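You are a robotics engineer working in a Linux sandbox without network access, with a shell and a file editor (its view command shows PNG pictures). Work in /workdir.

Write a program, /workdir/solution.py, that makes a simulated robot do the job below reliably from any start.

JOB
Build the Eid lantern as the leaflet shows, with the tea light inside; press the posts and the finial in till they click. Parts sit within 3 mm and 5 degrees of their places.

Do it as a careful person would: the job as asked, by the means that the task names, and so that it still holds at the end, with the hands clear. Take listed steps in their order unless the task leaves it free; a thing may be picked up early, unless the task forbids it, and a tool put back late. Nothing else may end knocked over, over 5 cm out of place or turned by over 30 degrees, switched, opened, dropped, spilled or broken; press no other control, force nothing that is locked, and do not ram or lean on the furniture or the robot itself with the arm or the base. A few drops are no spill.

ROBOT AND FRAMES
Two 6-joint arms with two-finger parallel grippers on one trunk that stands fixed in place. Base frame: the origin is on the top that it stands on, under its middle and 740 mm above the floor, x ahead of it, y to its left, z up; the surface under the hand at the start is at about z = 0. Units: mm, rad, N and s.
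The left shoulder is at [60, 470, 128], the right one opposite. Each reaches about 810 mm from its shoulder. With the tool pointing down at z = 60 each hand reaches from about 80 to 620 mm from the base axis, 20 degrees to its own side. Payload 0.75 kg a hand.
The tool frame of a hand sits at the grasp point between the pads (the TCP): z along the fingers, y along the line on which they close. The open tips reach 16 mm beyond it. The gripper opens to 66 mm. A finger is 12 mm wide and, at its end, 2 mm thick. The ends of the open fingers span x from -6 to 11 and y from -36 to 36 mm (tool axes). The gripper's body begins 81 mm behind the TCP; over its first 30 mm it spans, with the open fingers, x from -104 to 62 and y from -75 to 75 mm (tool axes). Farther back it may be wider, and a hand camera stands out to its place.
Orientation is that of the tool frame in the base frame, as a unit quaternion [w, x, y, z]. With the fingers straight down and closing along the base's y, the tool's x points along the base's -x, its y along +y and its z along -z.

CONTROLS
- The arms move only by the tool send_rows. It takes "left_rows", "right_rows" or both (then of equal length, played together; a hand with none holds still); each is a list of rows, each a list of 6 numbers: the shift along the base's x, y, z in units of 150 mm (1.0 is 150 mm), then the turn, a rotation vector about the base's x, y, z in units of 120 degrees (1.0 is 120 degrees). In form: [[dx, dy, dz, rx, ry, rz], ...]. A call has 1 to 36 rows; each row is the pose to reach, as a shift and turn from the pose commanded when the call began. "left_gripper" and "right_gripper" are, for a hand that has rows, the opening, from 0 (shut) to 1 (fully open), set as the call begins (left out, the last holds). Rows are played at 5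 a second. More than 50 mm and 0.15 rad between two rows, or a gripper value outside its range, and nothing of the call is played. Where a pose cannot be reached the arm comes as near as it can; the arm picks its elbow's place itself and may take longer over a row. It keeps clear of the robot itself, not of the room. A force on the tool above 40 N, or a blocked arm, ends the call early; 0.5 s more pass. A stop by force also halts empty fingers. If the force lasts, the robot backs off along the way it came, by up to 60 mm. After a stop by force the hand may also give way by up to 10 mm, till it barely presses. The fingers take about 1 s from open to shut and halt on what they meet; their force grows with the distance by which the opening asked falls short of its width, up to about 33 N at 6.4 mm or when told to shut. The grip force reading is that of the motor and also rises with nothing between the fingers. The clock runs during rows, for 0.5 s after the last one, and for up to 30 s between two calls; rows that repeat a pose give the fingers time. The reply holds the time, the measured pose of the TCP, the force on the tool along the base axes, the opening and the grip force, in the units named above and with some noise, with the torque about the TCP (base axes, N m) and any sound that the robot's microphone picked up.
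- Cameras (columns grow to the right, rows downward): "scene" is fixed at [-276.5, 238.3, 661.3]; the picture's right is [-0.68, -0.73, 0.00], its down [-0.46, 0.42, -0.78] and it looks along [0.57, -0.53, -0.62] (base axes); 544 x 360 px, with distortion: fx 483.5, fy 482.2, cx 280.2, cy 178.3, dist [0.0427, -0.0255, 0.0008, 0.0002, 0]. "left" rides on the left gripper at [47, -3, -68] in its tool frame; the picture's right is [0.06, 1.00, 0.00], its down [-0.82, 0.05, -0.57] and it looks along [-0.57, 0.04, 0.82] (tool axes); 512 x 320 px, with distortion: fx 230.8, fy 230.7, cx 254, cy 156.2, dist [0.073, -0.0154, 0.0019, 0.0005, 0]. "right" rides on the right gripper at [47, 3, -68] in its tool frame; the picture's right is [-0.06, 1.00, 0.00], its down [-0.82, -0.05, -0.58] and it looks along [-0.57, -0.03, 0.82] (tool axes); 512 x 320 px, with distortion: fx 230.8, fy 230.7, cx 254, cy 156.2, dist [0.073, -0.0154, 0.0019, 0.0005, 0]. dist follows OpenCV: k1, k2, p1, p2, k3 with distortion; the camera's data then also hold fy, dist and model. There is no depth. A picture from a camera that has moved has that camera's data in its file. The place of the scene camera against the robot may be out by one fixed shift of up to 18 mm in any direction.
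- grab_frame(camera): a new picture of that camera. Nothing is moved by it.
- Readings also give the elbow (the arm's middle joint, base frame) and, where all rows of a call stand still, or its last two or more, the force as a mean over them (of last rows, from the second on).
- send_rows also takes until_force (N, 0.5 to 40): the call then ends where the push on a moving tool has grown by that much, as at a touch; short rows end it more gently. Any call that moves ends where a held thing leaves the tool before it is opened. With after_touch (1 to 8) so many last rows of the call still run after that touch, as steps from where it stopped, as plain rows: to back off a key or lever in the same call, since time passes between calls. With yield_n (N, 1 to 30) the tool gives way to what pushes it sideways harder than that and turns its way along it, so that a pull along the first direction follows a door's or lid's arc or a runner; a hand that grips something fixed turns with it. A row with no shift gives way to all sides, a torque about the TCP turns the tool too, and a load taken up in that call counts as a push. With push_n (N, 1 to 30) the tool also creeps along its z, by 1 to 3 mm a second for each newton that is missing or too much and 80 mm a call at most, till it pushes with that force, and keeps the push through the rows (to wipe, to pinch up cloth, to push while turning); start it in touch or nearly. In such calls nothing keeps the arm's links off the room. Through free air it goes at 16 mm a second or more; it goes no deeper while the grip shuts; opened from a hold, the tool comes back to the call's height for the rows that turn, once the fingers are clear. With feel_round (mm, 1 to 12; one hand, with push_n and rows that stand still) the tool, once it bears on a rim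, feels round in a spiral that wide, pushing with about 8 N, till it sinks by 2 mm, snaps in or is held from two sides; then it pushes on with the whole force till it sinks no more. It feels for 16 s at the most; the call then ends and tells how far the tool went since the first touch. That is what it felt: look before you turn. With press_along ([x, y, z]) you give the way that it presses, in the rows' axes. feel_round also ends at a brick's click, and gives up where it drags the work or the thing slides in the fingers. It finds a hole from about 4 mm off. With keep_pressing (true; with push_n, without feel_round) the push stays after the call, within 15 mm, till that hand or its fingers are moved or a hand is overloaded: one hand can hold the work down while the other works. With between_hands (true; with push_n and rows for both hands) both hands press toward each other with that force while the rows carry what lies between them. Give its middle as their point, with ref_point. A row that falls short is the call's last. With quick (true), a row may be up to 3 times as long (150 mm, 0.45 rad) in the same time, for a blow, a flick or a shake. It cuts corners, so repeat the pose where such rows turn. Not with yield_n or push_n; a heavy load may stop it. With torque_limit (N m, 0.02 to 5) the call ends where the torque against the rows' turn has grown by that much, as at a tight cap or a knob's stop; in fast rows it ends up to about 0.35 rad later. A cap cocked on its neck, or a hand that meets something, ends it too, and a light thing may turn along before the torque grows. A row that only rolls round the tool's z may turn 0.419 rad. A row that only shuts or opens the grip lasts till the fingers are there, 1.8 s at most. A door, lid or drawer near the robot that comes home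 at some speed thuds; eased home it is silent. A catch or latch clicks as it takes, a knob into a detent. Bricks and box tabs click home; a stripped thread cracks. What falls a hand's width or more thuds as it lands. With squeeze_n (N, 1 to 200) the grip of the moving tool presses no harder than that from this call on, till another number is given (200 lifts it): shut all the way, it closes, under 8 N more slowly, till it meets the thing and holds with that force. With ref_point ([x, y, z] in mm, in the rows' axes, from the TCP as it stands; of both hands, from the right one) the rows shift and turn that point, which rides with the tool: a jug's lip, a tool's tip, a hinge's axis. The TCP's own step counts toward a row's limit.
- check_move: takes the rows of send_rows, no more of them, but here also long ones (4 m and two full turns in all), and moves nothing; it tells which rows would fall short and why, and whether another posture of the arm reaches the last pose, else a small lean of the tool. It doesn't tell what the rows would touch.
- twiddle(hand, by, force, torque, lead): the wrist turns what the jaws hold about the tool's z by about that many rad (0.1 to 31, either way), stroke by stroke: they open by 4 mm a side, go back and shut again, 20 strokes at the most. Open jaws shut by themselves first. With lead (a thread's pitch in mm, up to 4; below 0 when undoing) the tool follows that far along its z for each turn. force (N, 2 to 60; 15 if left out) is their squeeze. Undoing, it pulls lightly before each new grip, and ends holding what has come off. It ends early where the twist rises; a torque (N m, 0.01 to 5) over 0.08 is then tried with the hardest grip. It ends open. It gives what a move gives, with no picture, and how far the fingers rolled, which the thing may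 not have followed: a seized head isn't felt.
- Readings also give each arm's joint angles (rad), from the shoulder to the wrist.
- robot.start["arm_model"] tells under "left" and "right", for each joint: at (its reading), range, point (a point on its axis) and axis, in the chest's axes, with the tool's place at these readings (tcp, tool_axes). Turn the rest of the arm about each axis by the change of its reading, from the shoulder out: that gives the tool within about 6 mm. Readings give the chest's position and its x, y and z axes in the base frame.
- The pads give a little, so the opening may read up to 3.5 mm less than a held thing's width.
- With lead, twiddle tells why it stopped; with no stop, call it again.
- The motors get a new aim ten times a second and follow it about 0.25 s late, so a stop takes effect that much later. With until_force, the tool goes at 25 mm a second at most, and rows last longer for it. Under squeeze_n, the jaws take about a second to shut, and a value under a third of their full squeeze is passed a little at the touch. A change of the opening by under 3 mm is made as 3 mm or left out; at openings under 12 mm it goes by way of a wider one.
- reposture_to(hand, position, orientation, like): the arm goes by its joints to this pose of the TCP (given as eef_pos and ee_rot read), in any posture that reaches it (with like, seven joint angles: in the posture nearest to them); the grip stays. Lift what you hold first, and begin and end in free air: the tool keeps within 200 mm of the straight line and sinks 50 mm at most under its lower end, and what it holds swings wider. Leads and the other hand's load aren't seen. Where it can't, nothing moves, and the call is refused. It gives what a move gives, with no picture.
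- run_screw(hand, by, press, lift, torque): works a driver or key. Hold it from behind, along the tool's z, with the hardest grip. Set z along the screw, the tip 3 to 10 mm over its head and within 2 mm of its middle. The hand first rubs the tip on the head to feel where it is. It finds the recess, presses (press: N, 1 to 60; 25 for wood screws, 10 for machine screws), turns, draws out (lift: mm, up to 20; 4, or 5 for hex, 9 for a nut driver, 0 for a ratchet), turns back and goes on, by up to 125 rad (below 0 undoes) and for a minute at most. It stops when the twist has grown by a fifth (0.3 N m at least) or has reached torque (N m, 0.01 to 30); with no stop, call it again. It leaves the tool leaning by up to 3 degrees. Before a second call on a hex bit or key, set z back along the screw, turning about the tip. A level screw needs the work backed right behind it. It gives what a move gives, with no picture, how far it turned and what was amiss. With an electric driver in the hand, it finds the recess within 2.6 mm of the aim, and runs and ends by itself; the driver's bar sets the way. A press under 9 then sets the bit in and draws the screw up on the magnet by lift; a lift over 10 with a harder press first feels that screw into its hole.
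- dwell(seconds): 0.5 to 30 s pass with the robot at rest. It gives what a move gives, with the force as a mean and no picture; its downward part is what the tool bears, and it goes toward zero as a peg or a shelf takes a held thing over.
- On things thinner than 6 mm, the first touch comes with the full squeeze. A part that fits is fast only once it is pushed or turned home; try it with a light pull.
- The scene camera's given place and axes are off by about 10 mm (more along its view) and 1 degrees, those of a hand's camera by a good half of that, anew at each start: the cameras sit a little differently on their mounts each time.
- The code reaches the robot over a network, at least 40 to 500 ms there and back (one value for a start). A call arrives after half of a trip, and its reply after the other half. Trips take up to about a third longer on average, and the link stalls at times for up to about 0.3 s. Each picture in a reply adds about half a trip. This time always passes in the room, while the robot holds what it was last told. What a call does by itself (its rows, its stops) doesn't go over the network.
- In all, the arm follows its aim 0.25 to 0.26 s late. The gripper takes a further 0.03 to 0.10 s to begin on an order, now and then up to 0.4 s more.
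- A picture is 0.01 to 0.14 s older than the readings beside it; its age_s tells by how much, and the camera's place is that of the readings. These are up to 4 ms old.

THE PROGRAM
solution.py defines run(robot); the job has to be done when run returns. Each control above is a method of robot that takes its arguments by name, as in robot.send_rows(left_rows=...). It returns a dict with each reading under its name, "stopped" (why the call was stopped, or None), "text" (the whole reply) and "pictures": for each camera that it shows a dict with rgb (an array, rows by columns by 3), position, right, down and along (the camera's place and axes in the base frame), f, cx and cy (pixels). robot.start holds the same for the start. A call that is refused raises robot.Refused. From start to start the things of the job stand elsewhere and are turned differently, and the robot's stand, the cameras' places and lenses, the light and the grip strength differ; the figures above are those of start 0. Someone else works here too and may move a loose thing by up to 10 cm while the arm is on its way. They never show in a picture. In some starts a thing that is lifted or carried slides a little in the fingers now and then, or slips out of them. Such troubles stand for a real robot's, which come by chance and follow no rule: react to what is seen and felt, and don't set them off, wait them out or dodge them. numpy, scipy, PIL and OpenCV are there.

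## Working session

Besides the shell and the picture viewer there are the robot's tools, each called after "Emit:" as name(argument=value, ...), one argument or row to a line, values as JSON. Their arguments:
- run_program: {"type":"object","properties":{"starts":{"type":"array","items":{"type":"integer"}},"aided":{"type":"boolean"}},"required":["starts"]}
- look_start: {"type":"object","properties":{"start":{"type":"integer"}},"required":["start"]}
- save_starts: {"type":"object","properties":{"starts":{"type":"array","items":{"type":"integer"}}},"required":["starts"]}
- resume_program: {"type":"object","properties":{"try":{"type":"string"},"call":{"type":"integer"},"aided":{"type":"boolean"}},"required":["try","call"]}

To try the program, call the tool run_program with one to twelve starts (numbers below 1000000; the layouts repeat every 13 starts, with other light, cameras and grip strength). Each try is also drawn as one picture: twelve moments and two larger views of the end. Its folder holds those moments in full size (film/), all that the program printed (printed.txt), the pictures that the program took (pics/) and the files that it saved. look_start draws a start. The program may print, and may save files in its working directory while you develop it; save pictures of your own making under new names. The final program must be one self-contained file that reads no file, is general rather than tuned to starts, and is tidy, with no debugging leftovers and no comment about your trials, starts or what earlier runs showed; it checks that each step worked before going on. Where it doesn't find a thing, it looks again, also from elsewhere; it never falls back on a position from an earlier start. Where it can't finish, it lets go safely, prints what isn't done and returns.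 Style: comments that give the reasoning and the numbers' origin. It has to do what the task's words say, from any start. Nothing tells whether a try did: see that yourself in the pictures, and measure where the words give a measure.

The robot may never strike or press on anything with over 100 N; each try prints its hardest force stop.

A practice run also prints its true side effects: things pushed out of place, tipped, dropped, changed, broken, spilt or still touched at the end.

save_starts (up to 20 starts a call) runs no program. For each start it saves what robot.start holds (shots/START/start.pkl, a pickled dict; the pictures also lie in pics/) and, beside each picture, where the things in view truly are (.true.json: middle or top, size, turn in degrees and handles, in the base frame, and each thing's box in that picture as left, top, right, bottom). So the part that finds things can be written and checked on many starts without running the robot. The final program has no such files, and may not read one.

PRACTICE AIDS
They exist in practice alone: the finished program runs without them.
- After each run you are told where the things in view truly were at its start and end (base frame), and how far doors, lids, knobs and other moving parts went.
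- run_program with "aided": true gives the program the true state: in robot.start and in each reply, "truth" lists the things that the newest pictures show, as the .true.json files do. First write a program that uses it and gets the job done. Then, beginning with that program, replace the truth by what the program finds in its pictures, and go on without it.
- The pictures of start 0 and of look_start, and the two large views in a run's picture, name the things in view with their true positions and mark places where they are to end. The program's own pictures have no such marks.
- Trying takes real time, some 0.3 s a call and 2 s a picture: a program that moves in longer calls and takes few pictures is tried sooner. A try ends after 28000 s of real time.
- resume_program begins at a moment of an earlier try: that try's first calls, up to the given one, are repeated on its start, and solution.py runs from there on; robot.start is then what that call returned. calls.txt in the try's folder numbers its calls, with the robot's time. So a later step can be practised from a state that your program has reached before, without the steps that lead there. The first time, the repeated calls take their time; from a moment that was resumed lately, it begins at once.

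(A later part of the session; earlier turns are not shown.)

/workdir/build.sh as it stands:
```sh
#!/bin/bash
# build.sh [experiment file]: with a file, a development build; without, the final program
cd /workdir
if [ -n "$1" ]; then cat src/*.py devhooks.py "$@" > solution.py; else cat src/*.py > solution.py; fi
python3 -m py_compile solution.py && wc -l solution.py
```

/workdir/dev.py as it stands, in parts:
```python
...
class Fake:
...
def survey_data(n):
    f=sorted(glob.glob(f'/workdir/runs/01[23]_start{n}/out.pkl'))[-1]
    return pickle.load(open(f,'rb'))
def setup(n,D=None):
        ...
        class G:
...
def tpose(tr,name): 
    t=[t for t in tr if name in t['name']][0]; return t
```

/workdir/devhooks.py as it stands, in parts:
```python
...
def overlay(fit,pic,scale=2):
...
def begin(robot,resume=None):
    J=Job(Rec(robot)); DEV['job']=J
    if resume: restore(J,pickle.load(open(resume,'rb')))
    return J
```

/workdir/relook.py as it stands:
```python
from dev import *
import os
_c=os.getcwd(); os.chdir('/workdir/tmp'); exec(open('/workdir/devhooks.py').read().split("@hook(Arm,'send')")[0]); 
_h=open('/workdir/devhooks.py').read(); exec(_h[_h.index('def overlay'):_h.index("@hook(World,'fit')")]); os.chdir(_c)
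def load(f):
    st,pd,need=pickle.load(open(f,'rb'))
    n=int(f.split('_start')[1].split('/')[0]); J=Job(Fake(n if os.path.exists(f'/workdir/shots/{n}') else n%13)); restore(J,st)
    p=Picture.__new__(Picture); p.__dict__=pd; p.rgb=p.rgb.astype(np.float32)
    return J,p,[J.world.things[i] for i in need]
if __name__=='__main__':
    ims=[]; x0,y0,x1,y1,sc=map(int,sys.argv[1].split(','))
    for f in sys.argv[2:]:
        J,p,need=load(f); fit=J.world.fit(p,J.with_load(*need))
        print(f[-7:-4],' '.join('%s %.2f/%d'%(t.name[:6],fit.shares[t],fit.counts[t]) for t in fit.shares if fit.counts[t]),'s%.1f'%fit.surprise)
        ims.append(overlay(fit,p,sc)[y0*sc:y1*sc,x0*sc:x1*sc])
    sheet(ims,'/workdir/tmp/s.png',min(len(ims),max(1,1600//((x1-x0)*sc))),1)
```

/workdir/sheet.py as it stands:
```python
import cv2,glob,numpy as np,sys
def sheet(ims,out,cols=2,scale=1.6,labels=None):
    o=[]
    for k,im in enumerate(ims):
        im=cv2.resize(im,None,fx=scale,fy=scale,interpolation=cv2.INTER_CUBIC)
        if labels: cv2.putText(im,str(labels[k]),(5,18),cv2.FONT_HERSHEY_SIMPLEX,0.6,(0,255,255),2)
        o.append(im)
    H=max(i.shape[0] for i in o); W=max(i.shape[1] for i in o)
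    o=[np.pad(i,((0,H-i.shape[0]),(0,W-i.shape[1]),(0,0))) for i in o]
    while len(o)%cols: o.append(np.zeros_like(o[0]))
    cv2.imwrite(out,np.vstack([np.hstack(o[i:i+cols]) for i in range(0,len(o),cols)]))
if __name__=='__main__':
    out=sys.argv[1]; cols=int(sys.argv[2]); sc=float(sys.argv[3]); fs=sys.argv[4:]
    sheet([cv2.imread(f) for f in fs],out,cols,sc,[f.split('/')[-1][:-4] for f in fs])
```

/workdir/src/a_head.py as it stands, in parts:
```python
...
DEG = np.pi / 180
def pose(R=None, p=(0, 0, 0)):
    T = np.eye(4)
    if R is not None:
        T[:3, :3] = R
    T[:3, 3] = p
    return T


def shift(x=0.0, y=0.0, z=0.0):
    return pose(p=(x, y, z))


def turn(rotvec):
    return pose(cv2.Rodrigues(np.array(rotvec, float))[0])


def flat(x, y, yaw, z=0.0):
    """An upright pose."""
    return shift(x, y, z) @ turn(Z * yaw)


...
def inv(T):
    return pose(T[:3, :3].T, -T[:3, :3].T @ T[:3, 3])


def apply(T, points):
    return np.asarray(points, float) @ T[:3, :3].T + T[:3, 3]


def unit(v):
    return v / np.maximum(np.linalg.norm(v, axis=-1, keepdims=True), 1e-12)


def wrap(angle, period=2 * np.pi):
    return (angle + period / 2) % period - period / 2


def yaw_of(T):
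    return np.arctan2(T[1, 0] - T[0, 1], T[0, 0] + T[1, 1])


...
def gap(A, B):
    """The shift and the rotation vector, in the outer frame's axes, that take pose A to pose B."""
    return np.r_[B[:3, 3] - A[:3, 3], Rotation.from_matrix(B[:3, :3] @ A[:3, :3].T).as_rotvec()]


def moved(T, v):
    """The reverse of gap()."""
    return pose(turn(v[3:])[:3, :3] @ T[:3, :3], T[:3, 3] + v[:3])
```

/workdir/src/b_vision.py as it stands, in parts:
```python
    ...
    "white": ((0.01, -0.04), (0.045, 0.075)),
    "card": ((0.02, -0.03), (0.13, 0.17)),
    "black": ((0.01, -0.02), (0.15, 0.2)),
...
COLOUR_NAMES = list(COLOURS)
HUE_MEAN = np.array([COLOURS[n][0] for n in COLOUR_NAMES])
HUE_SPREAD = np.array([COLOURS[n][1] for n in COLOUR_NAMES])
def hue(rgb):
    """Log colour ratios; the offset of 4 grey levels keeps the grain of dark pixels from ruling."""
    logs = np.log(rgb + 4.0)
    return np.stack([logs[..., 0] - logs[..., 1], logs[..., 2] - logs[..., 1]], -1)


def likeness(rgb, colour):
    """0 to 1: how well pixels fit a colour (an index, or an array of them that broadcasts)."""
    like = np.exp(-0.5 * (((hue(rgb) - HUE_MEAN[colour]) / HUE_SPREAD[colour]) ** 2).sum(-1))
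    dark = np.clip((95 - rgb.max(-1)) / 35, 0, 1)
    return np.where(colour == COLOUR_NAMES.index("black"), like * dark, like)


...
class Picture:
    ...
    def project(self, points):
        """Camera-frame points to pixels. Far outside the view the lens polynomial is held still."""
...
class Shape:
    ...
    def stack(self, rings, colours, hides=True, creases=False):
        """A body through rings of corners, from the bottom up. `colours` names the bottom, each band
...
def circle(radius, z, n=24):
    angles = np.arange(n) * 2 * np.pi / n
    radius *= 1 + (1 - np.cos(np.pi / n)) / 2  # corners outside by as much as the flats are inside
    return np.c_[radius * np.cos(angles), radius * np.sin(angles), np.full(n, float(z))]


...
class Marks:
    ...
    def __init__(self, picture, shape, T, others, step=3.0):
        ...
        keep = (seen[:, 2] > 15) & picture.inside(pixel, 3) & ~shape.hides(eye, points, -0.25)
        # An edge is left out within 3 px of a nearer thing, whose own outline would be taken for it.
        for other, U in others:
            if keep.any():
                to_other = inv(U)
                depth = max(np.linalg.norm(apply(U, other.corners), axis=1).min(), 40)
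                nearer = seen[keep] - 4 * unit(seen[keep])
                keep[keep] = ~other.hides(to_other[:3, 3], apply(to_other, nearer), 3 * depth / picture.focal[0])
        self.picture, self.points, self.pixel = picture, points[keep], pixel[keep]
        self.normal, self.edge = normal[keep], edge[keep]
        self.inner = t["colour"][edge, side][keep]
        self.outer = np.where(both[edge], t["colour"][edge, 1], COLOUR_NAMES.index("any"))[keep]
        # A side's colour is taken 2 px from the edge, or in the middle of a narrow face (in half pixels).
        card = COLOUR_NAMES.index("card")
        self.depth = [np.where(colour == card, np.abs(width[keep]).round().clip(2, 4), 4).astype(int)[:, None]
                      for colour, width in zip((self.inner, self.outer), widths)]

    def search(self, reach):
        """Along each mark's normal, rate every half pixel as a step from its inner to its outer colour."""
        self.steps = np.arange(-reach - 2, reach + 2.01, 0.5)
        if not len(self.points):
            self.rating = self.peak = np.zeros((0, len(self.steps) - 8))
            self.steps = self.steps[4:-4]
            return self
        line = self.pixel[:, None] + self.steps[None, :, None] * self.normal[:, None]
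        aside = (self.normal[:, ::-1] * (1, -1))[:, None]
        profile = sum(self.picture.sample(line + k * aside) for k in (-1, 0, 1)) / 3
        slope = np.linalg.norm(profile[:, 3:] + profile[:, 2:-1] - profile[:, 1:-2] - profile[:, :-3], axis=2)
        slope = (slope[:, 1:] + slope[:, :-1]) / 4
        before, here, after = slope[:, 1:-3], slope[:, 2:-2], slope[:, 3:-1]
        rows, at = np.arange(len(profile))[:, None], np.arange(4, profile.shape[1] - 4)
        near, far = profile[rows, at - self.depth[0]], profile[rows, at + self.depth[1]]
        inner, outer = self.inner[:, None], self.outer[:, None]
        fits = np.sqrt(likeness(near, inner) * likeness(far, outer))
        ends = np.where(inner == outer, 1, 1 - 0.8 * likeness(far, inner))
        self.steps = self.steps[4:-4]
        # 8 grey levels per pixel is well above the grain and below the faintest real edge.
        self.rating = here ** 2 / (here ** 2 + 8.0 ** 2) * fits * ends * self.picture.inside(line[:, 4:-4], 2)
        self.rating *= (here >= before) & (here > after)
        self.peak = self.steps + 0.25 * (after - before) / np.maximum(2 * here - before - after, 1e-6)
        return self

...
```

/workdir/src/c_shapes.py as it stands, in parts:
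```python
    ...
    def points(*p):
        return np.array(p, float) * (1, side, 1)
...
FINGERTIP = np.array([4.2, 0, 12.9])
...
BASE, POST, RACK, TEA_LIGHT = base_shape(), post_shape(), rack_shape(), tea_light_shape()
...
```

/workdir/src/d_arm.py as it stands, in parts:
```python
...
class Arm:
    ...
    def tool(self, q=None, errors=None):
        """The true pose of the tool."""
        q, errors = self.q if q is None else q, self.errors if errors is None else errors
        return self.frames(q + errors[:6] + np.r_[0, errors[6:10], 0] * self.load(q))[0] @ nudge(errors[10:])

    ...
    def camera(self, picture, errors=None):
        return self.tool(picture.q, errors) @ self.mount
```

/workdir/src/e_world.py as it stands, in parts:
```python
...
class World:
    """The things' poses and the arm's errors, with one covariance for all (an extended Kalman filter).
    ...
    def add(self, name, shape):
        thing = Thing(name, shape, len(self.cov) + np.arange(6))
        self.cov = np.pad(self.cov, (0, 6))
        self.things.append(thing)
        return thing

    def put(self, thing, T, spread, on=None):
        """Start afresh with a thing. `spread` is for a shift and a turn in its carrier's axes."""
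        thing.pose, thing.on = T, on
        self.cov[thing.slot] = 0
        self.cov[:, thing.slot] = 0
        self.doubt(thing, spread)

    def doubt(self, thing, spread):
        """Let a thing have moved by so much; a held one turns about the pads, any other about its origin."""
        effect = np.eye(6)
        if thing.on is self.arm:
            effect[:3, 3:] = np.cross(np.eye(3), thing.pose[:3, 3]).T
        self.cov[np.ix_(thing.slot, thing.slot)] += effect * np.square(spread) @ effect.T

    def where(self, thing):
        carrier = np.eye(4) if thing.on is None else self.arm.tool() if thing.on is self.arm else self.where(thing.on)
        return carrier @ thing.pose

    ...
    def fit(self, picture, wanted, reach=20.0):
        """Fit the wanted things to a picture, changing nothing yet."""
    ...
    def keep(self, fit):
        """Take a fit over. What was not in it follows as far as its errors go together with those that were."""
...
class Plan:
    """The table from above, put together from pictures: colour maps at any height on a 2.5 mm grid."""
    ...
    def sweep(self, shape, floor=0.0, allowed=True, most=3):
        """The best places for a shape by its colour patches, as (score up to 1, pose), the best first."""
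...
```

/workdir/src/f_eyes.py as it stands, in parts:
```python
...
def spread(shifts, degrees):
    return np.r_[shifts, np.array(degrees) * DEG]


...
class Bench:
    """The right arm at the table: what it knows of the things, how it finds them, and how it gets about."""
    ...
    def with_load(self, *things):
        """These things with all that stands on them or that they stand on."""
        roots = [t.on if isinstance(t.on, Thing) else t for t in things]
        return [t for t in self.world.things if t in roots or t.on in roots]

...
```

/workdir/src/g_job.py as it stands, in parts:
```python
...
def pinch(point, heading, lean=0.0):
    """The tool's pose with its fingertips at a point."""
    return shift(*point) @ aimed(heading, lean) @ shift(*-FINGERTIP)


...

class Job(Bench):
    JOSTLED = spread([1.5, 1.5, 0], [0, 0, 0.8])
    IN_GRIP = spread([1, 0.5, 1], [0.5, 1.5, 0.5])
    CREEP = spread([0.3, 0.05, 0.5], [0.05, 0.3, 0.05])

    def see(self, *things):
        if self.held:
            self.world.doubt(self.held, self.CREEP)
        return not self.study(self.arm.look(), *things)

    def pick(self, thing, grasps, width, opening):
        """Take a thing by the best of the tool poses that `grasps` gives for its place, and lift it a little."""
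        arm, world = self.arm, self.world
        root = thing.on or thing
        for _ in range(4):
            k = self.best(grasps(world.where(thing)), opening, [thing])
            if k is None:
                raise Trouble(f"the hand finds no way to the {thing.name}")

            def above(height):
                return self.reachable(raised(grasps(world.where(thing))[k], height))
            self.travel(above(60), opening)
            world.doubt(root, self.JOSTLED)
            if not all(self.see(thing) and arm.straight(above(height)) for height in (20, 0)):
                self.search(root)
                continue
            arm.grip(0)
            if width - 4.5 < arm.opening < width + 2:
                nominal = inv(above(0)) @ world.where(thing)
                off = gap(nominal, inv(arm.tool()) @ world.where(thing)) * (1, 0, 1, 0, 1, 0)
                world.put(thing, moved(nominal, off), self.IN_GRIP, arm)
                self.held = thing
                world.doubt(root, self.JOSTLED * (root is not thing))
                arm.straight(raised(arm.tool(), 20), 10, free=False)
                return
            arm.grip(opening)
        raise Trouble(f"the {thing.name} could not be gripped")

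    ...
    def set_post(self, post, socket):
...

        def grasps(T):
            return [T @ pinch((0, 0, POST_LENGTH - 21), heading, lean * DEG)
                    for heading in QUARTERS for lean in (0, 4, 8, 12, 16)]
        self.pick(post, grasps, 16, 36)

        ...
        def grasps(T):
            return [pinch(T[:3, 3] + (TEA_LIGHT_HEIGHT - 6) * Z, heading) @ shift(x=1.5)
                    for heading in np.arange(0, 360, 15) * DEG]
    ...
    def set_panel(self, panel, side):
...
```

View /workdir/tmp/s.png

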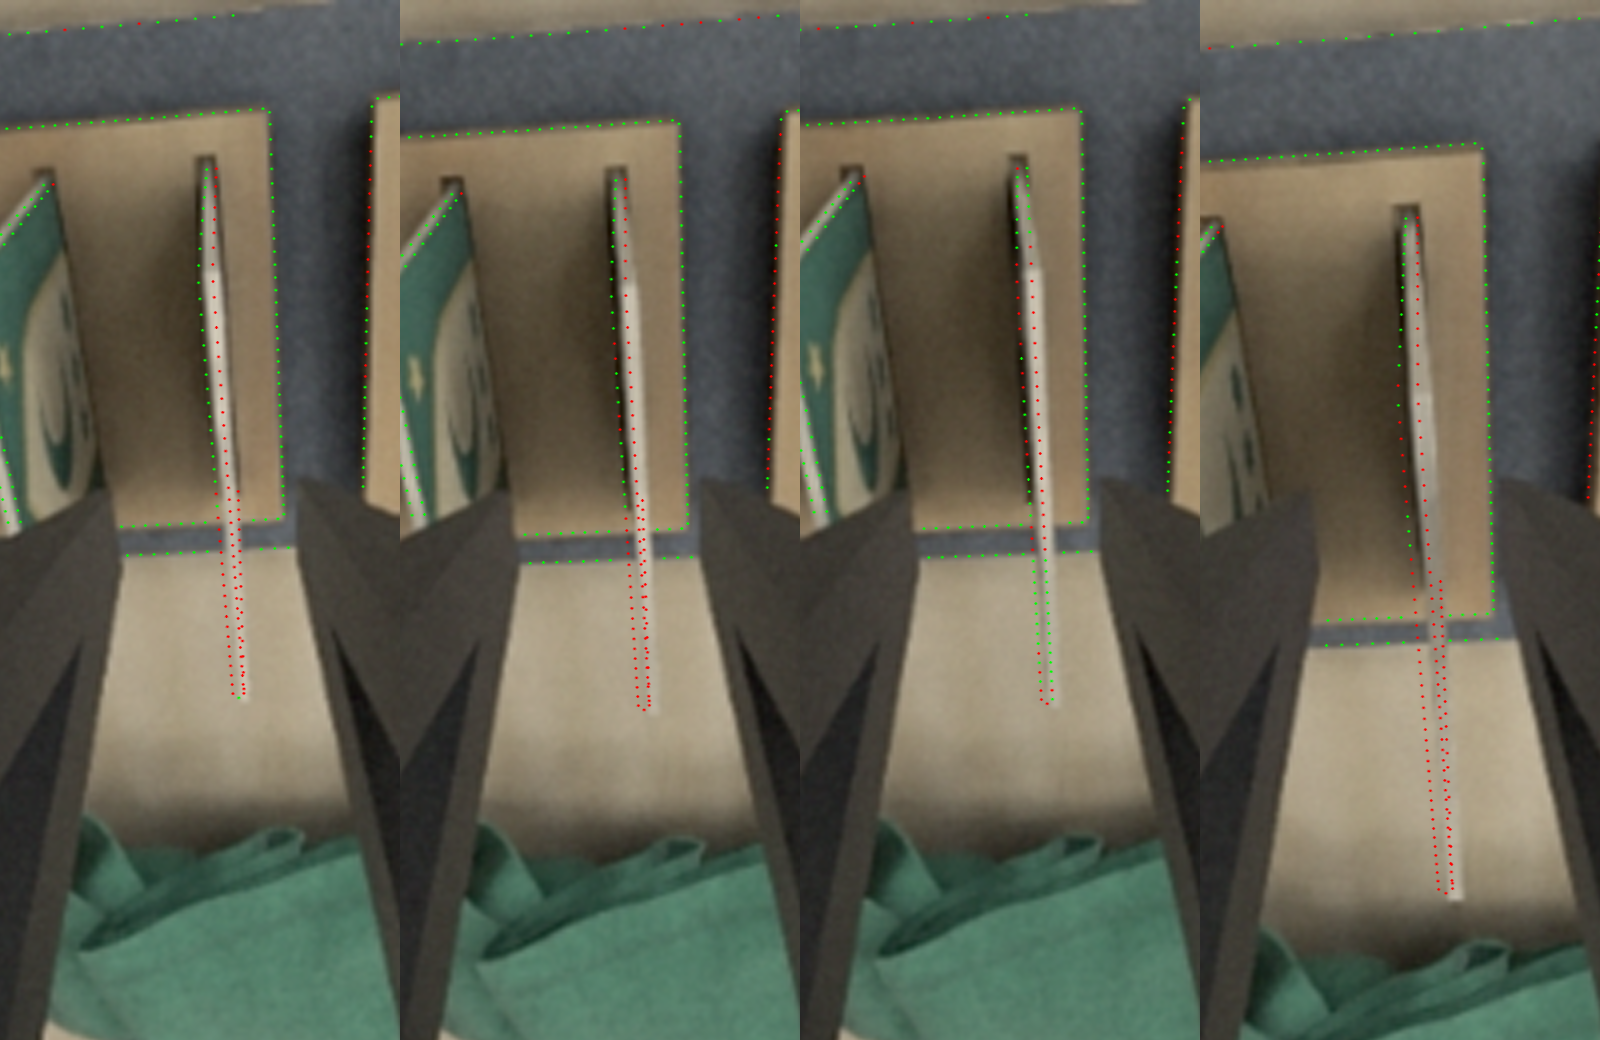

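```bash
cd /workdir; python3 - <<'EOF'
exec(open('relook.py').read().split("if __name__")[0])
J,p,need=load('runs/015_start0/look_036.pkl')
for r in (70,85,110,130,150,180,215): 
    row=p.rgb[r,245:270]; k=row.sum(1).argmax(); print(r,row[:,1].astype(int),hue(row[k]))
EOF
```

```text
70 [ 39  36  33  30   9  16  67 115 120 121  89  68  82  84  85  91  96  96  93  94  97  97  98  97  96] [ 0.07 -0.17]
85 [ 33  33  31  30  28  16  39  96 128 128 128 107  88  89  90  92  94  94  93  93  93  93  96  96  94] [ 0.07 -0.16]
110 [ 34  32  28  25  26  29  26  24  80 142 142 139 141 139 101  94  93  92  92  92  92  94  96  93  91] [ 0.06 -0.11]
130 [ 54  53  50  46  44  43  43  44  36  36  81 107 108 105 105 103  98  93  94  97  98  97  97  98  97] [ 0.06 -0.14]
150 [105 105 103 102 102 105 105 105 107 112 113 106 104 107 107 110 119 122 120 119 119 116 115 112 111] [ 0.16 -0.31]
180 [145 145 145 144 143 145 147 148 148 147 147 147 146 143 137 140 143 145 145 144 143 142 140 140 141] [ 0.11 -0.19]
215 [109 110 110 112 113 113 117 119 119 120 121 125 127 127 125 126 134 149 152 147 129 115 117 117 117] [ 0.06 -0.13]
```

```bash
cd /workdir; python3 - <<'EOF'
s=open('src/b_vision.py').read()
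s=s.replace('"card": ((0.02, -0.03), (0.13, 0.17)),','"card": ((0.06, -0.13), (0.10, 0.14)),')
s=s.replace('''HUE_MEAN =''','''ANY, BLACK, CARD = (COLOUR_NAMES.index(n) for n in ("any", "black", "card"))
HUE_MEAN =''')
s=s.replace('''    dark = np.clip((95 - rgb.max(-1)) / 35, 0, 1)
    return np.where(colour == COLOUR_NAMES.index("black"), like * dark, like)''','''    dark, light = np.clip((95 - rgb.max(-1)) / 35, 0, 1), np.clip((rgb.max(-1) - 40) / 30, 0, 1)
    return like * np.where(colour == BLACK, dark, np.where(colour == CARD, light, 1))''')
old=s[s.index("        self.picture, self.points, self.pixel = picture"):s.index("    def search(self, reach)")]
new='''        inner, outer = t["colour"][edge, side], np.where(both[edge], t["colour"][edge, 1], ANY)
        # A side's colour is taken 2 px from the edge, but in the middle of a card's narrow rim (in half
        # pixels). The face of a card that is seen edge-on has no colour of its own to go by.
        depth = [np.where(c == CARD, np.abs(w).round().clip(2, 4), 4) for c, w in zip((inner, outer), widths)]
        if (t["colour"] == CARD).any():
            inner, outer = (np.where((c != CARD) & (np.abs(w) < 2.5), ANY, c) for c, w in zip((inner, outer), widths))
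            keep &= (inner != ANY) | (outer != ANY)
        self.picture, self.points, self.pixel = picture, points[keep], pixel[keep]
        self.normal, self.inner, self.outer = normal[keep], inner[keep], outer[keep]
        self.depth = [d[keep, None].astype(int) for d in depth]

'''
s=s.replace(old,new)
s=s.replace("ends = np.where(inner == outer, 1, 1 - 0.8 * likeness(far, inner))","""ends = np.where(inner == ANY, likeness(near, outer), likeness(far, inner))
        ends = np.where(inner == outer, 1, 1 - np.where(inner == CARD, 0.6, 0.8) * ends)""")
open('src/b_vision.py','w').write(s)
s=open('src/g_job.py').read()
s=s.replace('''            world.doubt(root, self.JOSTLED)
            if not all(self.see(thing) and''','''            self.jostled(root)
            if not all(self.see(root) and''')
s=s.replace("                world.doubt(root, self.JOSTLED * (root is not thing))\n","")
s=s.replace('''    def pick(self''','''    def jostled(self, thing):
        """A thing may have slid a little since it was last seen, and panels may lean the other way."""
        self.world.doubt(thing, self.JOSTLED)
        for panel in self.panels:
            if panel.on is thing is self.rack:
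                self.world.doubt(panel, spread([0.3, 0.5, 0], [2, 0, 0.3]))

    def pick(self''')
s=s.replace('''        def grasps(T):
            return [T @ turn(Z * a) @ pinch((-PANEL''','''        def grasps(T):
            # It leans in its slot, and the fingers will set it upright.
            T = flat(*T[:2, 3], yaw_of(T), T[2, 3])
            return [T @ turn(Z * a) @ pinch((-PANEL''')
s=s.replace('''                nominal = inv(above(0)) @ world.where(thing)
                off = gap(nominal, inv(arm.tool()) @ world.where(thing)) * (1, 0, 1, 0, 1, 0)
                world.put(thing, moved(nominal, off), self.IN_GRIP, arm)''','''                world.put(thing, squared(inv(arm.tool()) @ world.where(thing)), self.IN_GRIP, arm)''')
s=s.replace('''class Job(Bench):''','''def squared(T):
    """A thing's pose in the tool frame once the pads have shut on it: its axis comes to lie between them."""
    axis = T[:3, 2]
    T = shift(*FINGERTIP) @ turn(np.cross(axis, unit(axis * (1, 0, 1)))) @ shift(*-FINGERTIP) @ T
    return shift(y=-T[1, 3]) @ T


class Job(Bench):''')
open('src/g_job.py','w').write(s)
EOF
cat > t5.py <<'EOF'
exec(open('relook.py').read().split("if __name__")[0])
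ims=[]
for f in ('026','030','034','036'):
    J,p,need=load(f'runs/015_start0/look_{f}.pkl'); J.jostled(J.rack); fit=J.world.fit(p,J.with_load(*need))
    print(f,' '.join('%s %.2f/%d'%(t.name[:6],fit.shares[t],fit.counts[t]) for t in fit.shares if fit.counts[t]),'s%.1f'%fit.surprise)
    ims.append(overlay(fit,p,3)[0:780,600:900])
sheet(ims,'tmp/s.png',4,1)
EOF
python3 t5.py
cat > x_tea.py <<'EOF'
def run(robot):
    J=begin(robot,'/workdir/runs/015_start0/cp_tea.pkl')
    J.set_panel(J.panels[0],0)
EOF
./build.sh x_tea.py; tail -22 runs/015_start0/calls.txt | head -5; wc -l runs/015_start0/calls.txt
```

```text
026 rack 0.90/365 purple 0.95/91 green  1.00/57 purple 0.97/89 green  0.87/119 s2.6
030 rack 0.85/369 purple 1.00/89 green  0.98/55 purple 0.98/86 green  0.84/116 s3.8
034 rack 0.84/366 purple 0.90/91 green  0.98/56 purple 0.97/89 green  0.85/121 s4.0
036 rack 0.88/391 purple 0.96/113 green  0.97/59 purple 0.99/95 green  0.80/129 s5.9
1456 solution.py
129 214.0 s send_rows
130 215.4 s send_rows
131 216.8 s send_rows
132 217.1 s grab_frame
133 220.9 s send_rows
150 runs/015_start0/calls.txt
```

View /workdir/tmp/s.png

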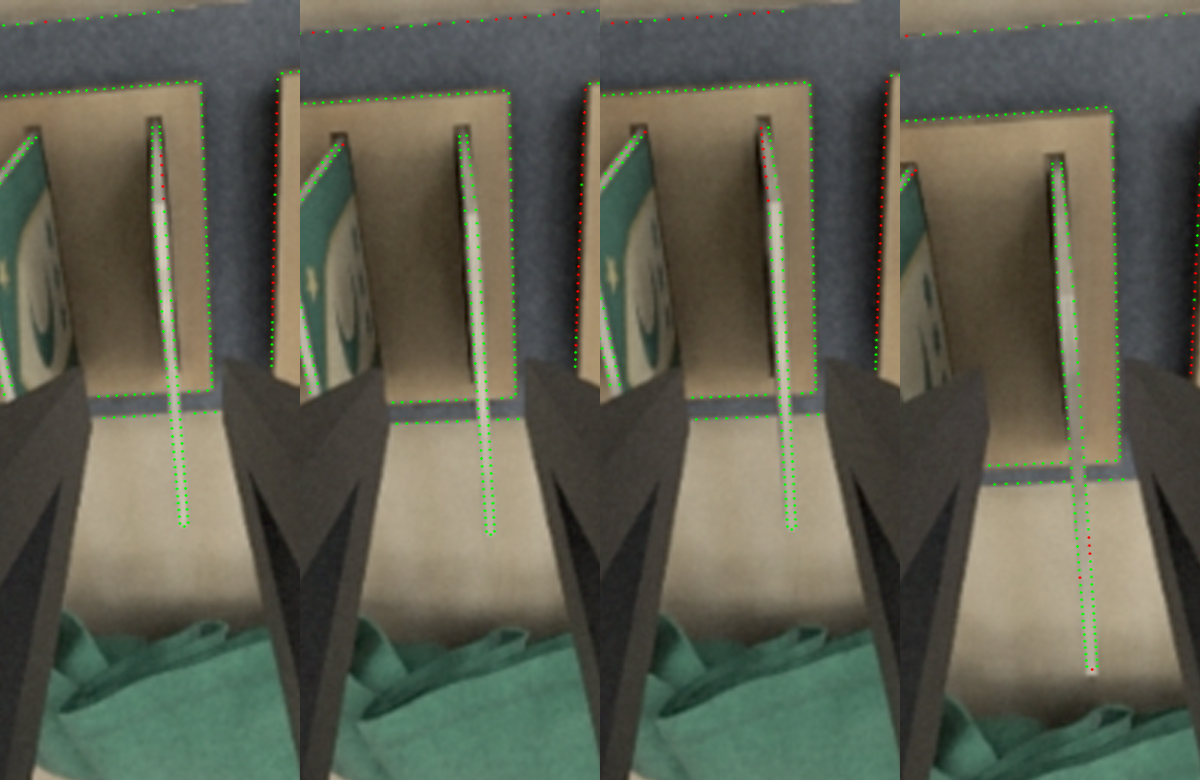

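```bash
cd /workdir; python3 - <<'EOF'
s=open('src/g_job.py').read()
old=s[s.index("def squared"):s.index("class Job")]
s=s.replace(old,'''def squared(T, flats):
    """A thing's pose in the tool frame once the pads have shut on it: its axis lies between them,
    and with `flats` a pair of its faces lies against them."""
    axis = T[:3, 2]
    T = shift(*FINGERTIP) @ turn(np.cross(axis, unit(axis * (1, 0, 1)))) @ shift(*-FINGERTIP) @ T
    if flats:
        T = T @ turn(Z * wrap(np.arctan2(T[1, 1], T[1, 0]), 90 * DEG))
    return shift(y=-T[1, 3]) @ T


''')
s=s.replace("squared(inv(arm.tool()) @ world.where(thing)), self.IN_GRIP","squared(inv(arm.tool()) @ world.where(thing), root is self.rack), self.IN_GRIP")
s=s.replace("IN_GRIP = spread([1, 0.5, 1], [0.5, 1.5, 0.5])","IN_GRIP = spread([1, 0.5, 1], [1, 1.5, 0.2])")
open('src/g_job.py','w').write(s)
EOF
./build.sh x_tea.py
```

```text
1459 solution.py
```

Emit:
resume_program(
  try="015_start0",
  call=132,
  aided=true,
)

```text
start 0: the program ran to its end; ended at 245 s after 21 calls; force stops 0; side effects: lantern panel3 is still touched; picture: runs/016_start0/film.png
truly, at the start (base frame, mm): lantern base middle [360.0, -145.0, 11.0], turned -20.0 degrees; green lantern panel middle [330.0, 8.0, 57.0], turned -94.0 degrees; purple lantern panel middle [296.0, 11.0, 57.0], turned -94.0 degrees; purple lantern panel middle [228.0, 16.0, 57.0], turned -94.0 degrees; green lantern panel middle [262.0, 14.0, 57.0], turned -94.0 degrees; battery tea light middle [132.0, -168.0, 18.0], turned -154.0 degrees; lantern roof middle [304.0, -445.0, 37.0], turned -145.0 degrees; lantern post middle [125.0, 53.0, 65.0], turned -94.0 degrees; lantern post middle [121.0, -3.0, 65.0], turned -94.0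 degrees; lantern post middle [180.0, 48.0, 65.0], turned -94.0 degrees; lantern post middle [176.0, -8.0, 65.0], turned -94.0 degrees; crescent finial middle [378.0, -266.0, 9.0], turned 87.0 degrees; lantern parts rack middle [218.0, 17.0, 11.0], turned -94.0 degrees; green t-shirt middle [254.0, 258.0, 23.0], its own corners (two of the hem, then the upper outer ends) [[165.0, 238.0, 2.0], [235.0, 179.0, 15.0], [309.0, 170.0, 11.0], [219.0, 359.0, 1.0]], the middle of its top edge [361.0, 225.0, 14.0], 24% lying open; lantern parts board middle [282.0, -347.0, 10.0], turned -95.0 degrees; lantern leaflet middle [569.0, -170.0, 133.0], turned -90.0 degrees
truly, at the end (base frame, mm): lantern base middle [357.0, -147.0, 11.0], turned -20.0 degrees; green lantern panel middle [328.0, 6.0, 56.0], turned -94.0 degrees; purple lantern panel middle [294.0, 9.0, 56.0], turned -94.0 degrees; purple lantern panel middle [317.0, -133.0, 163.0], turned -110.0 degrees; green lantern panel middle [261.0, 11.0, 57.0], turned -94.0 degrees; battery tea light middle [358.0, -147.0, 36.0], turned -159.0 degrees; lantern roof middle [304.0, -445.0, 37.0], turned -145.0 degrees; lantern post middle [382.0, -201.0, 62.0], turned -110.0 degrees; lantern post middle [303.0, -172.0, 62.0], turned -111.0 degrees; lantern post middle [411.0, -122.0, 62.0], turned -110.0 degrees; lantern post middle [332.0, -93.0, 62.0], turned -110.0 degrees; crescent finial middle [378.0, -266.0, 9.0], turned 87.0 degrees; lantern parts rack middle [217.0, 14.0, 11.0], turned -94.0 degrees; lantern leaflet middle [569.0, -170.0, 133.0], turned -90.0 degrees; lantern parts board middle [282.0, -347.0, 10.0], turned -95.0 degrees; green t-shirt middle [254.0, 258.0, 23.0], its own corners (two of the hem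, then the upper outer ends) [[165.0, 238.0, 2.0], [235.0, 179.0, 15.0], [309.0, 170.0, 11.0], [219.0, 359.0, 1.0]], the middle of its top edge [361.0, 225.0, 14.0], 24% lying open
```

```bash
cd /workdir; cut -c1-220 runs/016_start0/log.txt | head -70; python3 relook.py 130,0,380,200,3 $(ls runs/016_start0/look_*.pkl | tail -4)
```

```text
  1  220.3 travel   tool [216.9   3.1 160.1] F [-0.3 -3.1 -0.5] o19.6  
  2   look rack 0.89/362 purple 0.51/91 green  0.98/57 purple 0.99/87 green  0.88/117 s2.8   -> tool [216.9   3.  160.3]
  3  222.8 straight tool [218.3   2.1 120.1] F [-0.5  0.7  0.9] o19.6  
  4   look rack 0.92/388 purple 0.41/123 green  0.97/58 purple 1.00/91 green  0.84/127 s4.0   -> tool [218.1   2.3 119.7]
  5  224.6 straight tool [218.1   0.9 101.1] F [ 0.  -0.6  2.2] o19.6  
  6  226.2 relax    tool [218.4   0.7 100.5] F [-0.2 -0.4  0.6] o0.9  
  7  227.7 straight held [105.49 177.13  27.68] [-0.02 -0.19 16.56] F [-0.1  0.6 -2.2] o0.9  
  8  231.3 travel   held [  1.48  40.87 140.27] [ 0.23 -0.28 -0.1 ] F [2.7 2.3 2.3] o0.9  
  9   look base 1.00/63 post 0.94/16 post 1.00/76 post 1.00/48 post 0.97/87 purple 0.45/155 tea li 0.83/63 s2.1  grip [ 0.84 -0.56 -0.11  0.23  0.36  0.26] -> held [  0.56  38.99 140.68] [-0.08  0.21 -0.3 ]
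 10  233.7 straight held [  0.73  41.12 127.06] [ 0.01 -0.07 -0.11] F [2.9 2.7 1.3] o0.9  
 11   look base 1.00/78 post 0.76/29 post 0.99/92 post 1.00/63 post 0.94/98 purple 0.47/152 tea li 0.78/74 s0.8  grip [ 0.07 -0.02 -0.02  0.01 -0.08  0.05] -> held [  0.45  41.06 126.93] [-0.02 -0.1  -0.16]
 12  235.5 inch     held [  0.31  42.48 125.27] [-0.03  0.02  0.08] F [3.6 2.7 1.4] o0.9  
 13  236.8 inch     held [  0.34  42.73 123.54] [-0.   -0.15  0.31] F [1.3 2.5 1.7] o0.9  
 14  238.0 inch     held [  0.32  42.5  121.84] [-0.   -0.15  0.29] F [1.1 2.4 0.5] o0.9  
 15  239.2 inch     held [  0.27  42.36 120.34] [-0.   -0.15  0.27] F [1.1 2.5 0.4] o0.9  
 16  240.4 inch     held [ -0.27  42.48 118.96] [-0.07 -0.24  0.41] F [1.6 3.6 1.4] o0.9  
 17   look base 1.00/81 post 0.91/11 post 0.99/95 post 1.00/55 post 0.96/104 purple 0.43/152 tea li 0.81/79 s1.3  grip [-0.17  0.02 -0.11 -0.01 -0.18  0.01] -> held [ -0.04  42.79 119.21] [-0.02 -0.37  0.39]
 18  242.2 inch     held [ -0.37  42.69 117.12] [ 0.01 -0.31  0.38] F [1.6 2.2 1. ] o0.9  
 19  243.5 inch     held [ -0.57  42.4  115.52] [ 0.01 -0.31  0.37] F [1.9 2.3 1.3] o0.9  
 20  244.7 inch     held [  0.09  42.52 114.81] [-0.02 -0.57  0.35] F [1.  3.5 1.7] o0.9  
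 21   look base 1.00/82 post 0.80/15 post 0.98/97 post 1.00/58 post 0.97/108 purple 0.43/148 tea li 0.86/81 s0.9  grip [ 0.03 -0.02 -0.12  0.02 -0.06  0.01] -> held [ -0.31  42.38 114.55] [-0.06 -0.57  0.31]
009 base 1.00/63 post 0.94/16 post 1.00/76 post 1.00/48 post 0.97/87 purple 0.45/155 tea li 0.83/63 s2.1
011 base 1.00/78 post 0.76/29 post 0.99/92 post 1.00/63 post 0.94/98 purple 0.47/152 tea li 0.78/74 s0.8
017 base 1.00/81 post 0.91/11 post 0.99/95 post 1.00/55 post 0.96/104 purple 0.43/152 tea li 0.80/79 s1.3
021 base 1.00/82 post 0.80/15 post 0.98/97 post 1.00/58 post 0.97/108 purple 0.43/148 tea li 0.86/81 s0.9
```

View /workdir/tmp/s.png

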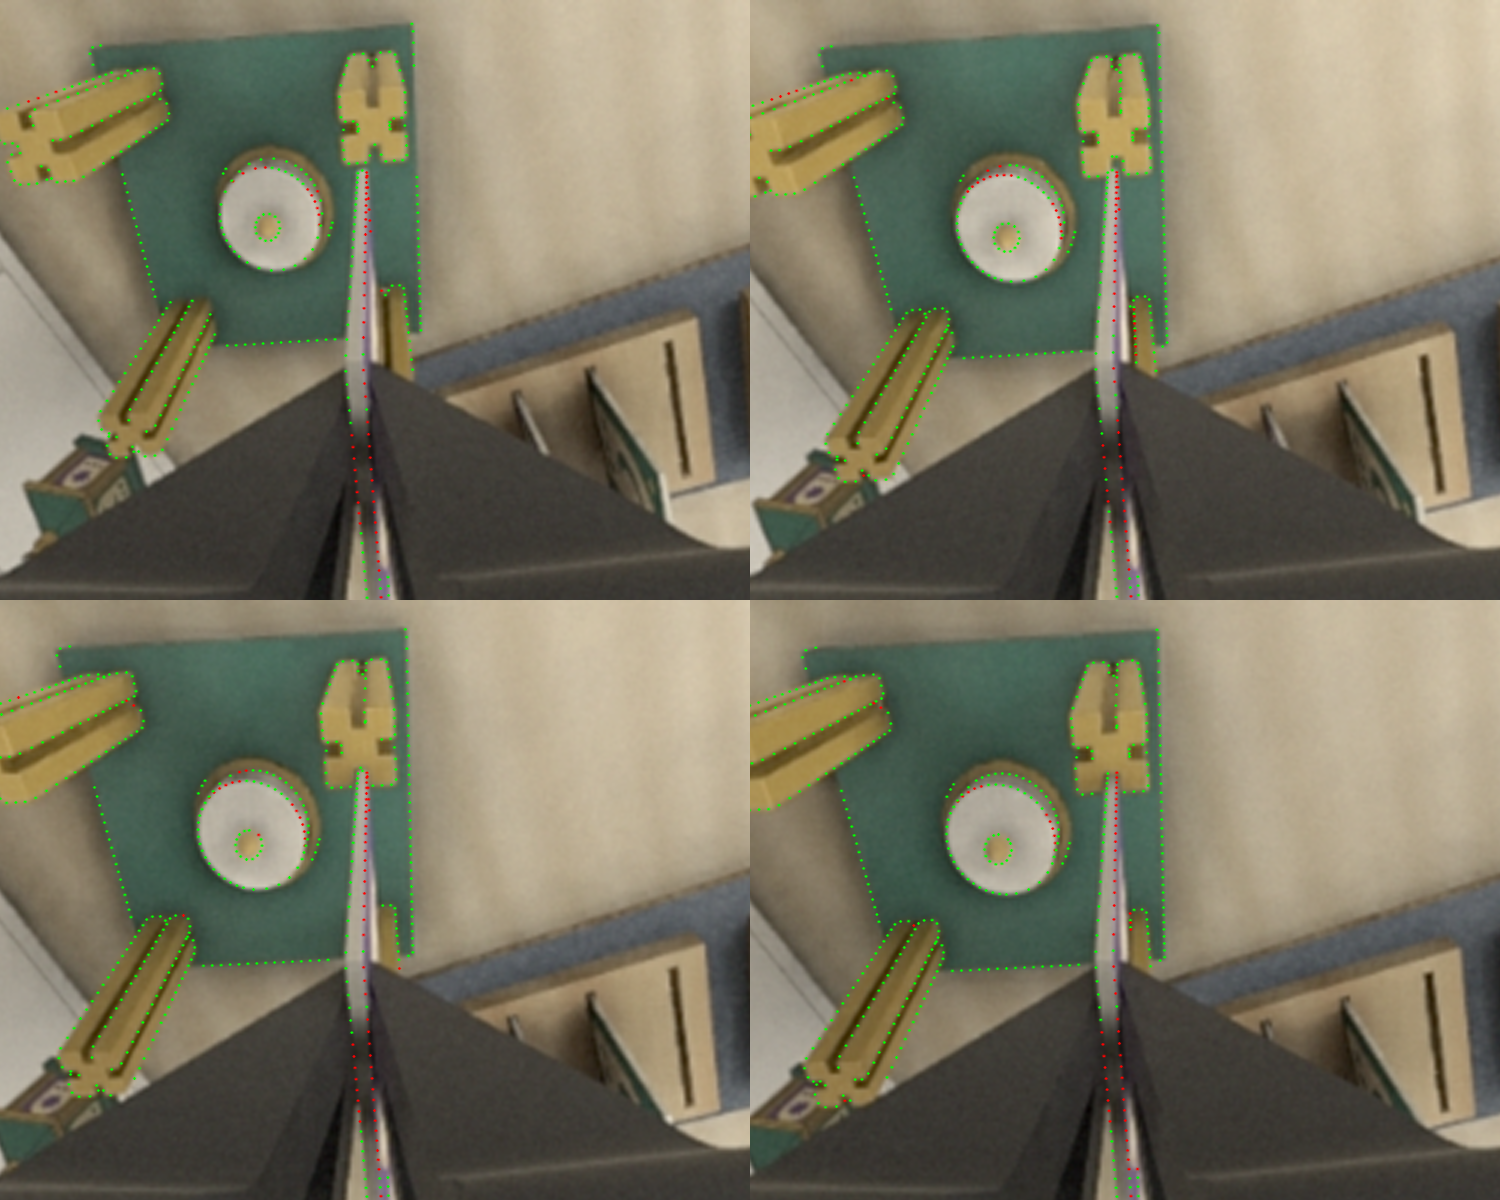

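```bash
cd /workdir; cat > t6.py <<'EOF'
from dev import *
ims=[]
for n in (8,0,11):
    R,P,tr,share=setup(n)
    W=World(R); base=W.add('base',BASE)
    sc,T=Plan(R,[P[2]],(30,-680),(620,200)).sweep(BASE)[0]
    W.put(base,T,Bench.ON_TABLE); W.keep(W.fit(P[2],[base],12))
    for k in (1,3,4,5,6,7,0): W.keep(W.fit(P[k],[base]))
    b=tpose(tr,'base'); G=flat(*base.pose[:2,3],b['yaw']*DEG+wrap(yaw_of(base.pose)-b['yaw']*DEG,np.pi/2))@inv(flat(*b['centre'][:2],b['yaw']*DEG))
    t=tpose(tr,'board'); T=G@flat(*t['centre'][:2],t['yaw']*DEG)
    xs=np.arange(-100,100,.4); ys=np.arange(140,-140,-.4)
    Pt=np.stack([*np.meshgrid(xs,ys),np.zeros((len(ys),len(xs)))+(20 if n!=11 else 8)],-1)
    uv=P[0].project(apply(inv(R.camera(P[0]))@T,Pt)).astype(np.float32)
    im=cv2.remap(P[0].rgb,uv,None,cv2.INTER_CUBIC).clip(0,255).astype(np.uint8)[:,:,::-1].copy()
    for x in range(-100,100,10):
        for y in range(-140,140,10): cv2.circle(im,(int((x+100)/.4),int((140-y)/.4)),1,(0,0,255) if x%50 and y%50 else (255,255,0),-1)
    ims.append(im)
sheet(ims,'tmp/s.png',3,1)
for n in range(13):
    D=survey_data(n); tr=[t for d in D for t in d['truth']]
    t=tpose(tr,'board'); T=inv(flat(*t['centre'][:2],t['yaw']*DEG)); f=tpose(tr,'finial'); l=tpose(tr,'tea')
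    print(n,'fin',apply(T,f['centre']),f['yaw']-90-t['yaw'],'tea',apply(T,l['centre']),'roof',apply(T,tpose(tr,'roof')['centre']))
EOF
python3 t6.py; python3 -c "
import cv2;im=cv2.imread('/workdir/runs/016_start0/film.png');print(im.shape); cv2.imwrite('/workdir/tmp/f.png',im[im.shape[0]//2:])"
```

```text
0 fin [-89.06  88.58   9.  ] 92.0 tea [-165.25 -165.03   18.  ] roof [95.71 30.46 37.  ]
1 fin [16.48 13.43 17.  ] 156.0 tea [-312.28  198.02   18.  ] roof [-47.75 122.74  37.  ]
2 fin [-141.72 -191.59    9.  ] 156.0 tea [ -71.37 -102.93   26.  ] roof [ -5.28 102.26  39.  ]
3 fin [-174.91   12.86    9.  ] -25.0 tea [127.49 -82.44  18.  ] roof [ -75.76 -102.1    37.  ]
4 fin [  77. -122.    9.] 40.0 tea [132.  24.  18.] roof [-80.  51.  39.]
5 fin [-101.91 -150.8     9.  ] 117.0 tea [-212.    233.41   18.  ] roof [95.05 45.72 37.  ]
6 fin [-38.65  62.9   17.  ] -151.0 tea [-154.36 -212.18   18.  ] roof [80.49 76.54 37.  ]
7 fin [-160.11  -85.64    9.  ] -173.0 tea [ -98.41 -190.55   18.  ] roof [27.5 72.  39. ]
8 fin [-136.49  150.56    9.  ] 107.0 tea [-202.6    81.27   18.  ] roof [51.15 96.88 37.  ]
9 fin [114.  -9.   9.] 141.0 tea [-35. -41.  26.] roof [ 25. 108.  39.]
10 fin [ -7.14 139.33   9.  ] -34.0 tea [-31.38 -38.93  26.  ] roof [-218.18  -87.44   31.  ]
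11 fin [30.38 67.28 17.  ] 158.0 tea [-64.9   96.71  26.  ] roof [-199.65 -155.31   31.  ]
12 fin [-157.08   86.53    9.  ] 141.0 tea [-166.51 -212.32   18.  ] roof [26.54 15.08 39.  ]
(1000, 1280, 3)
```

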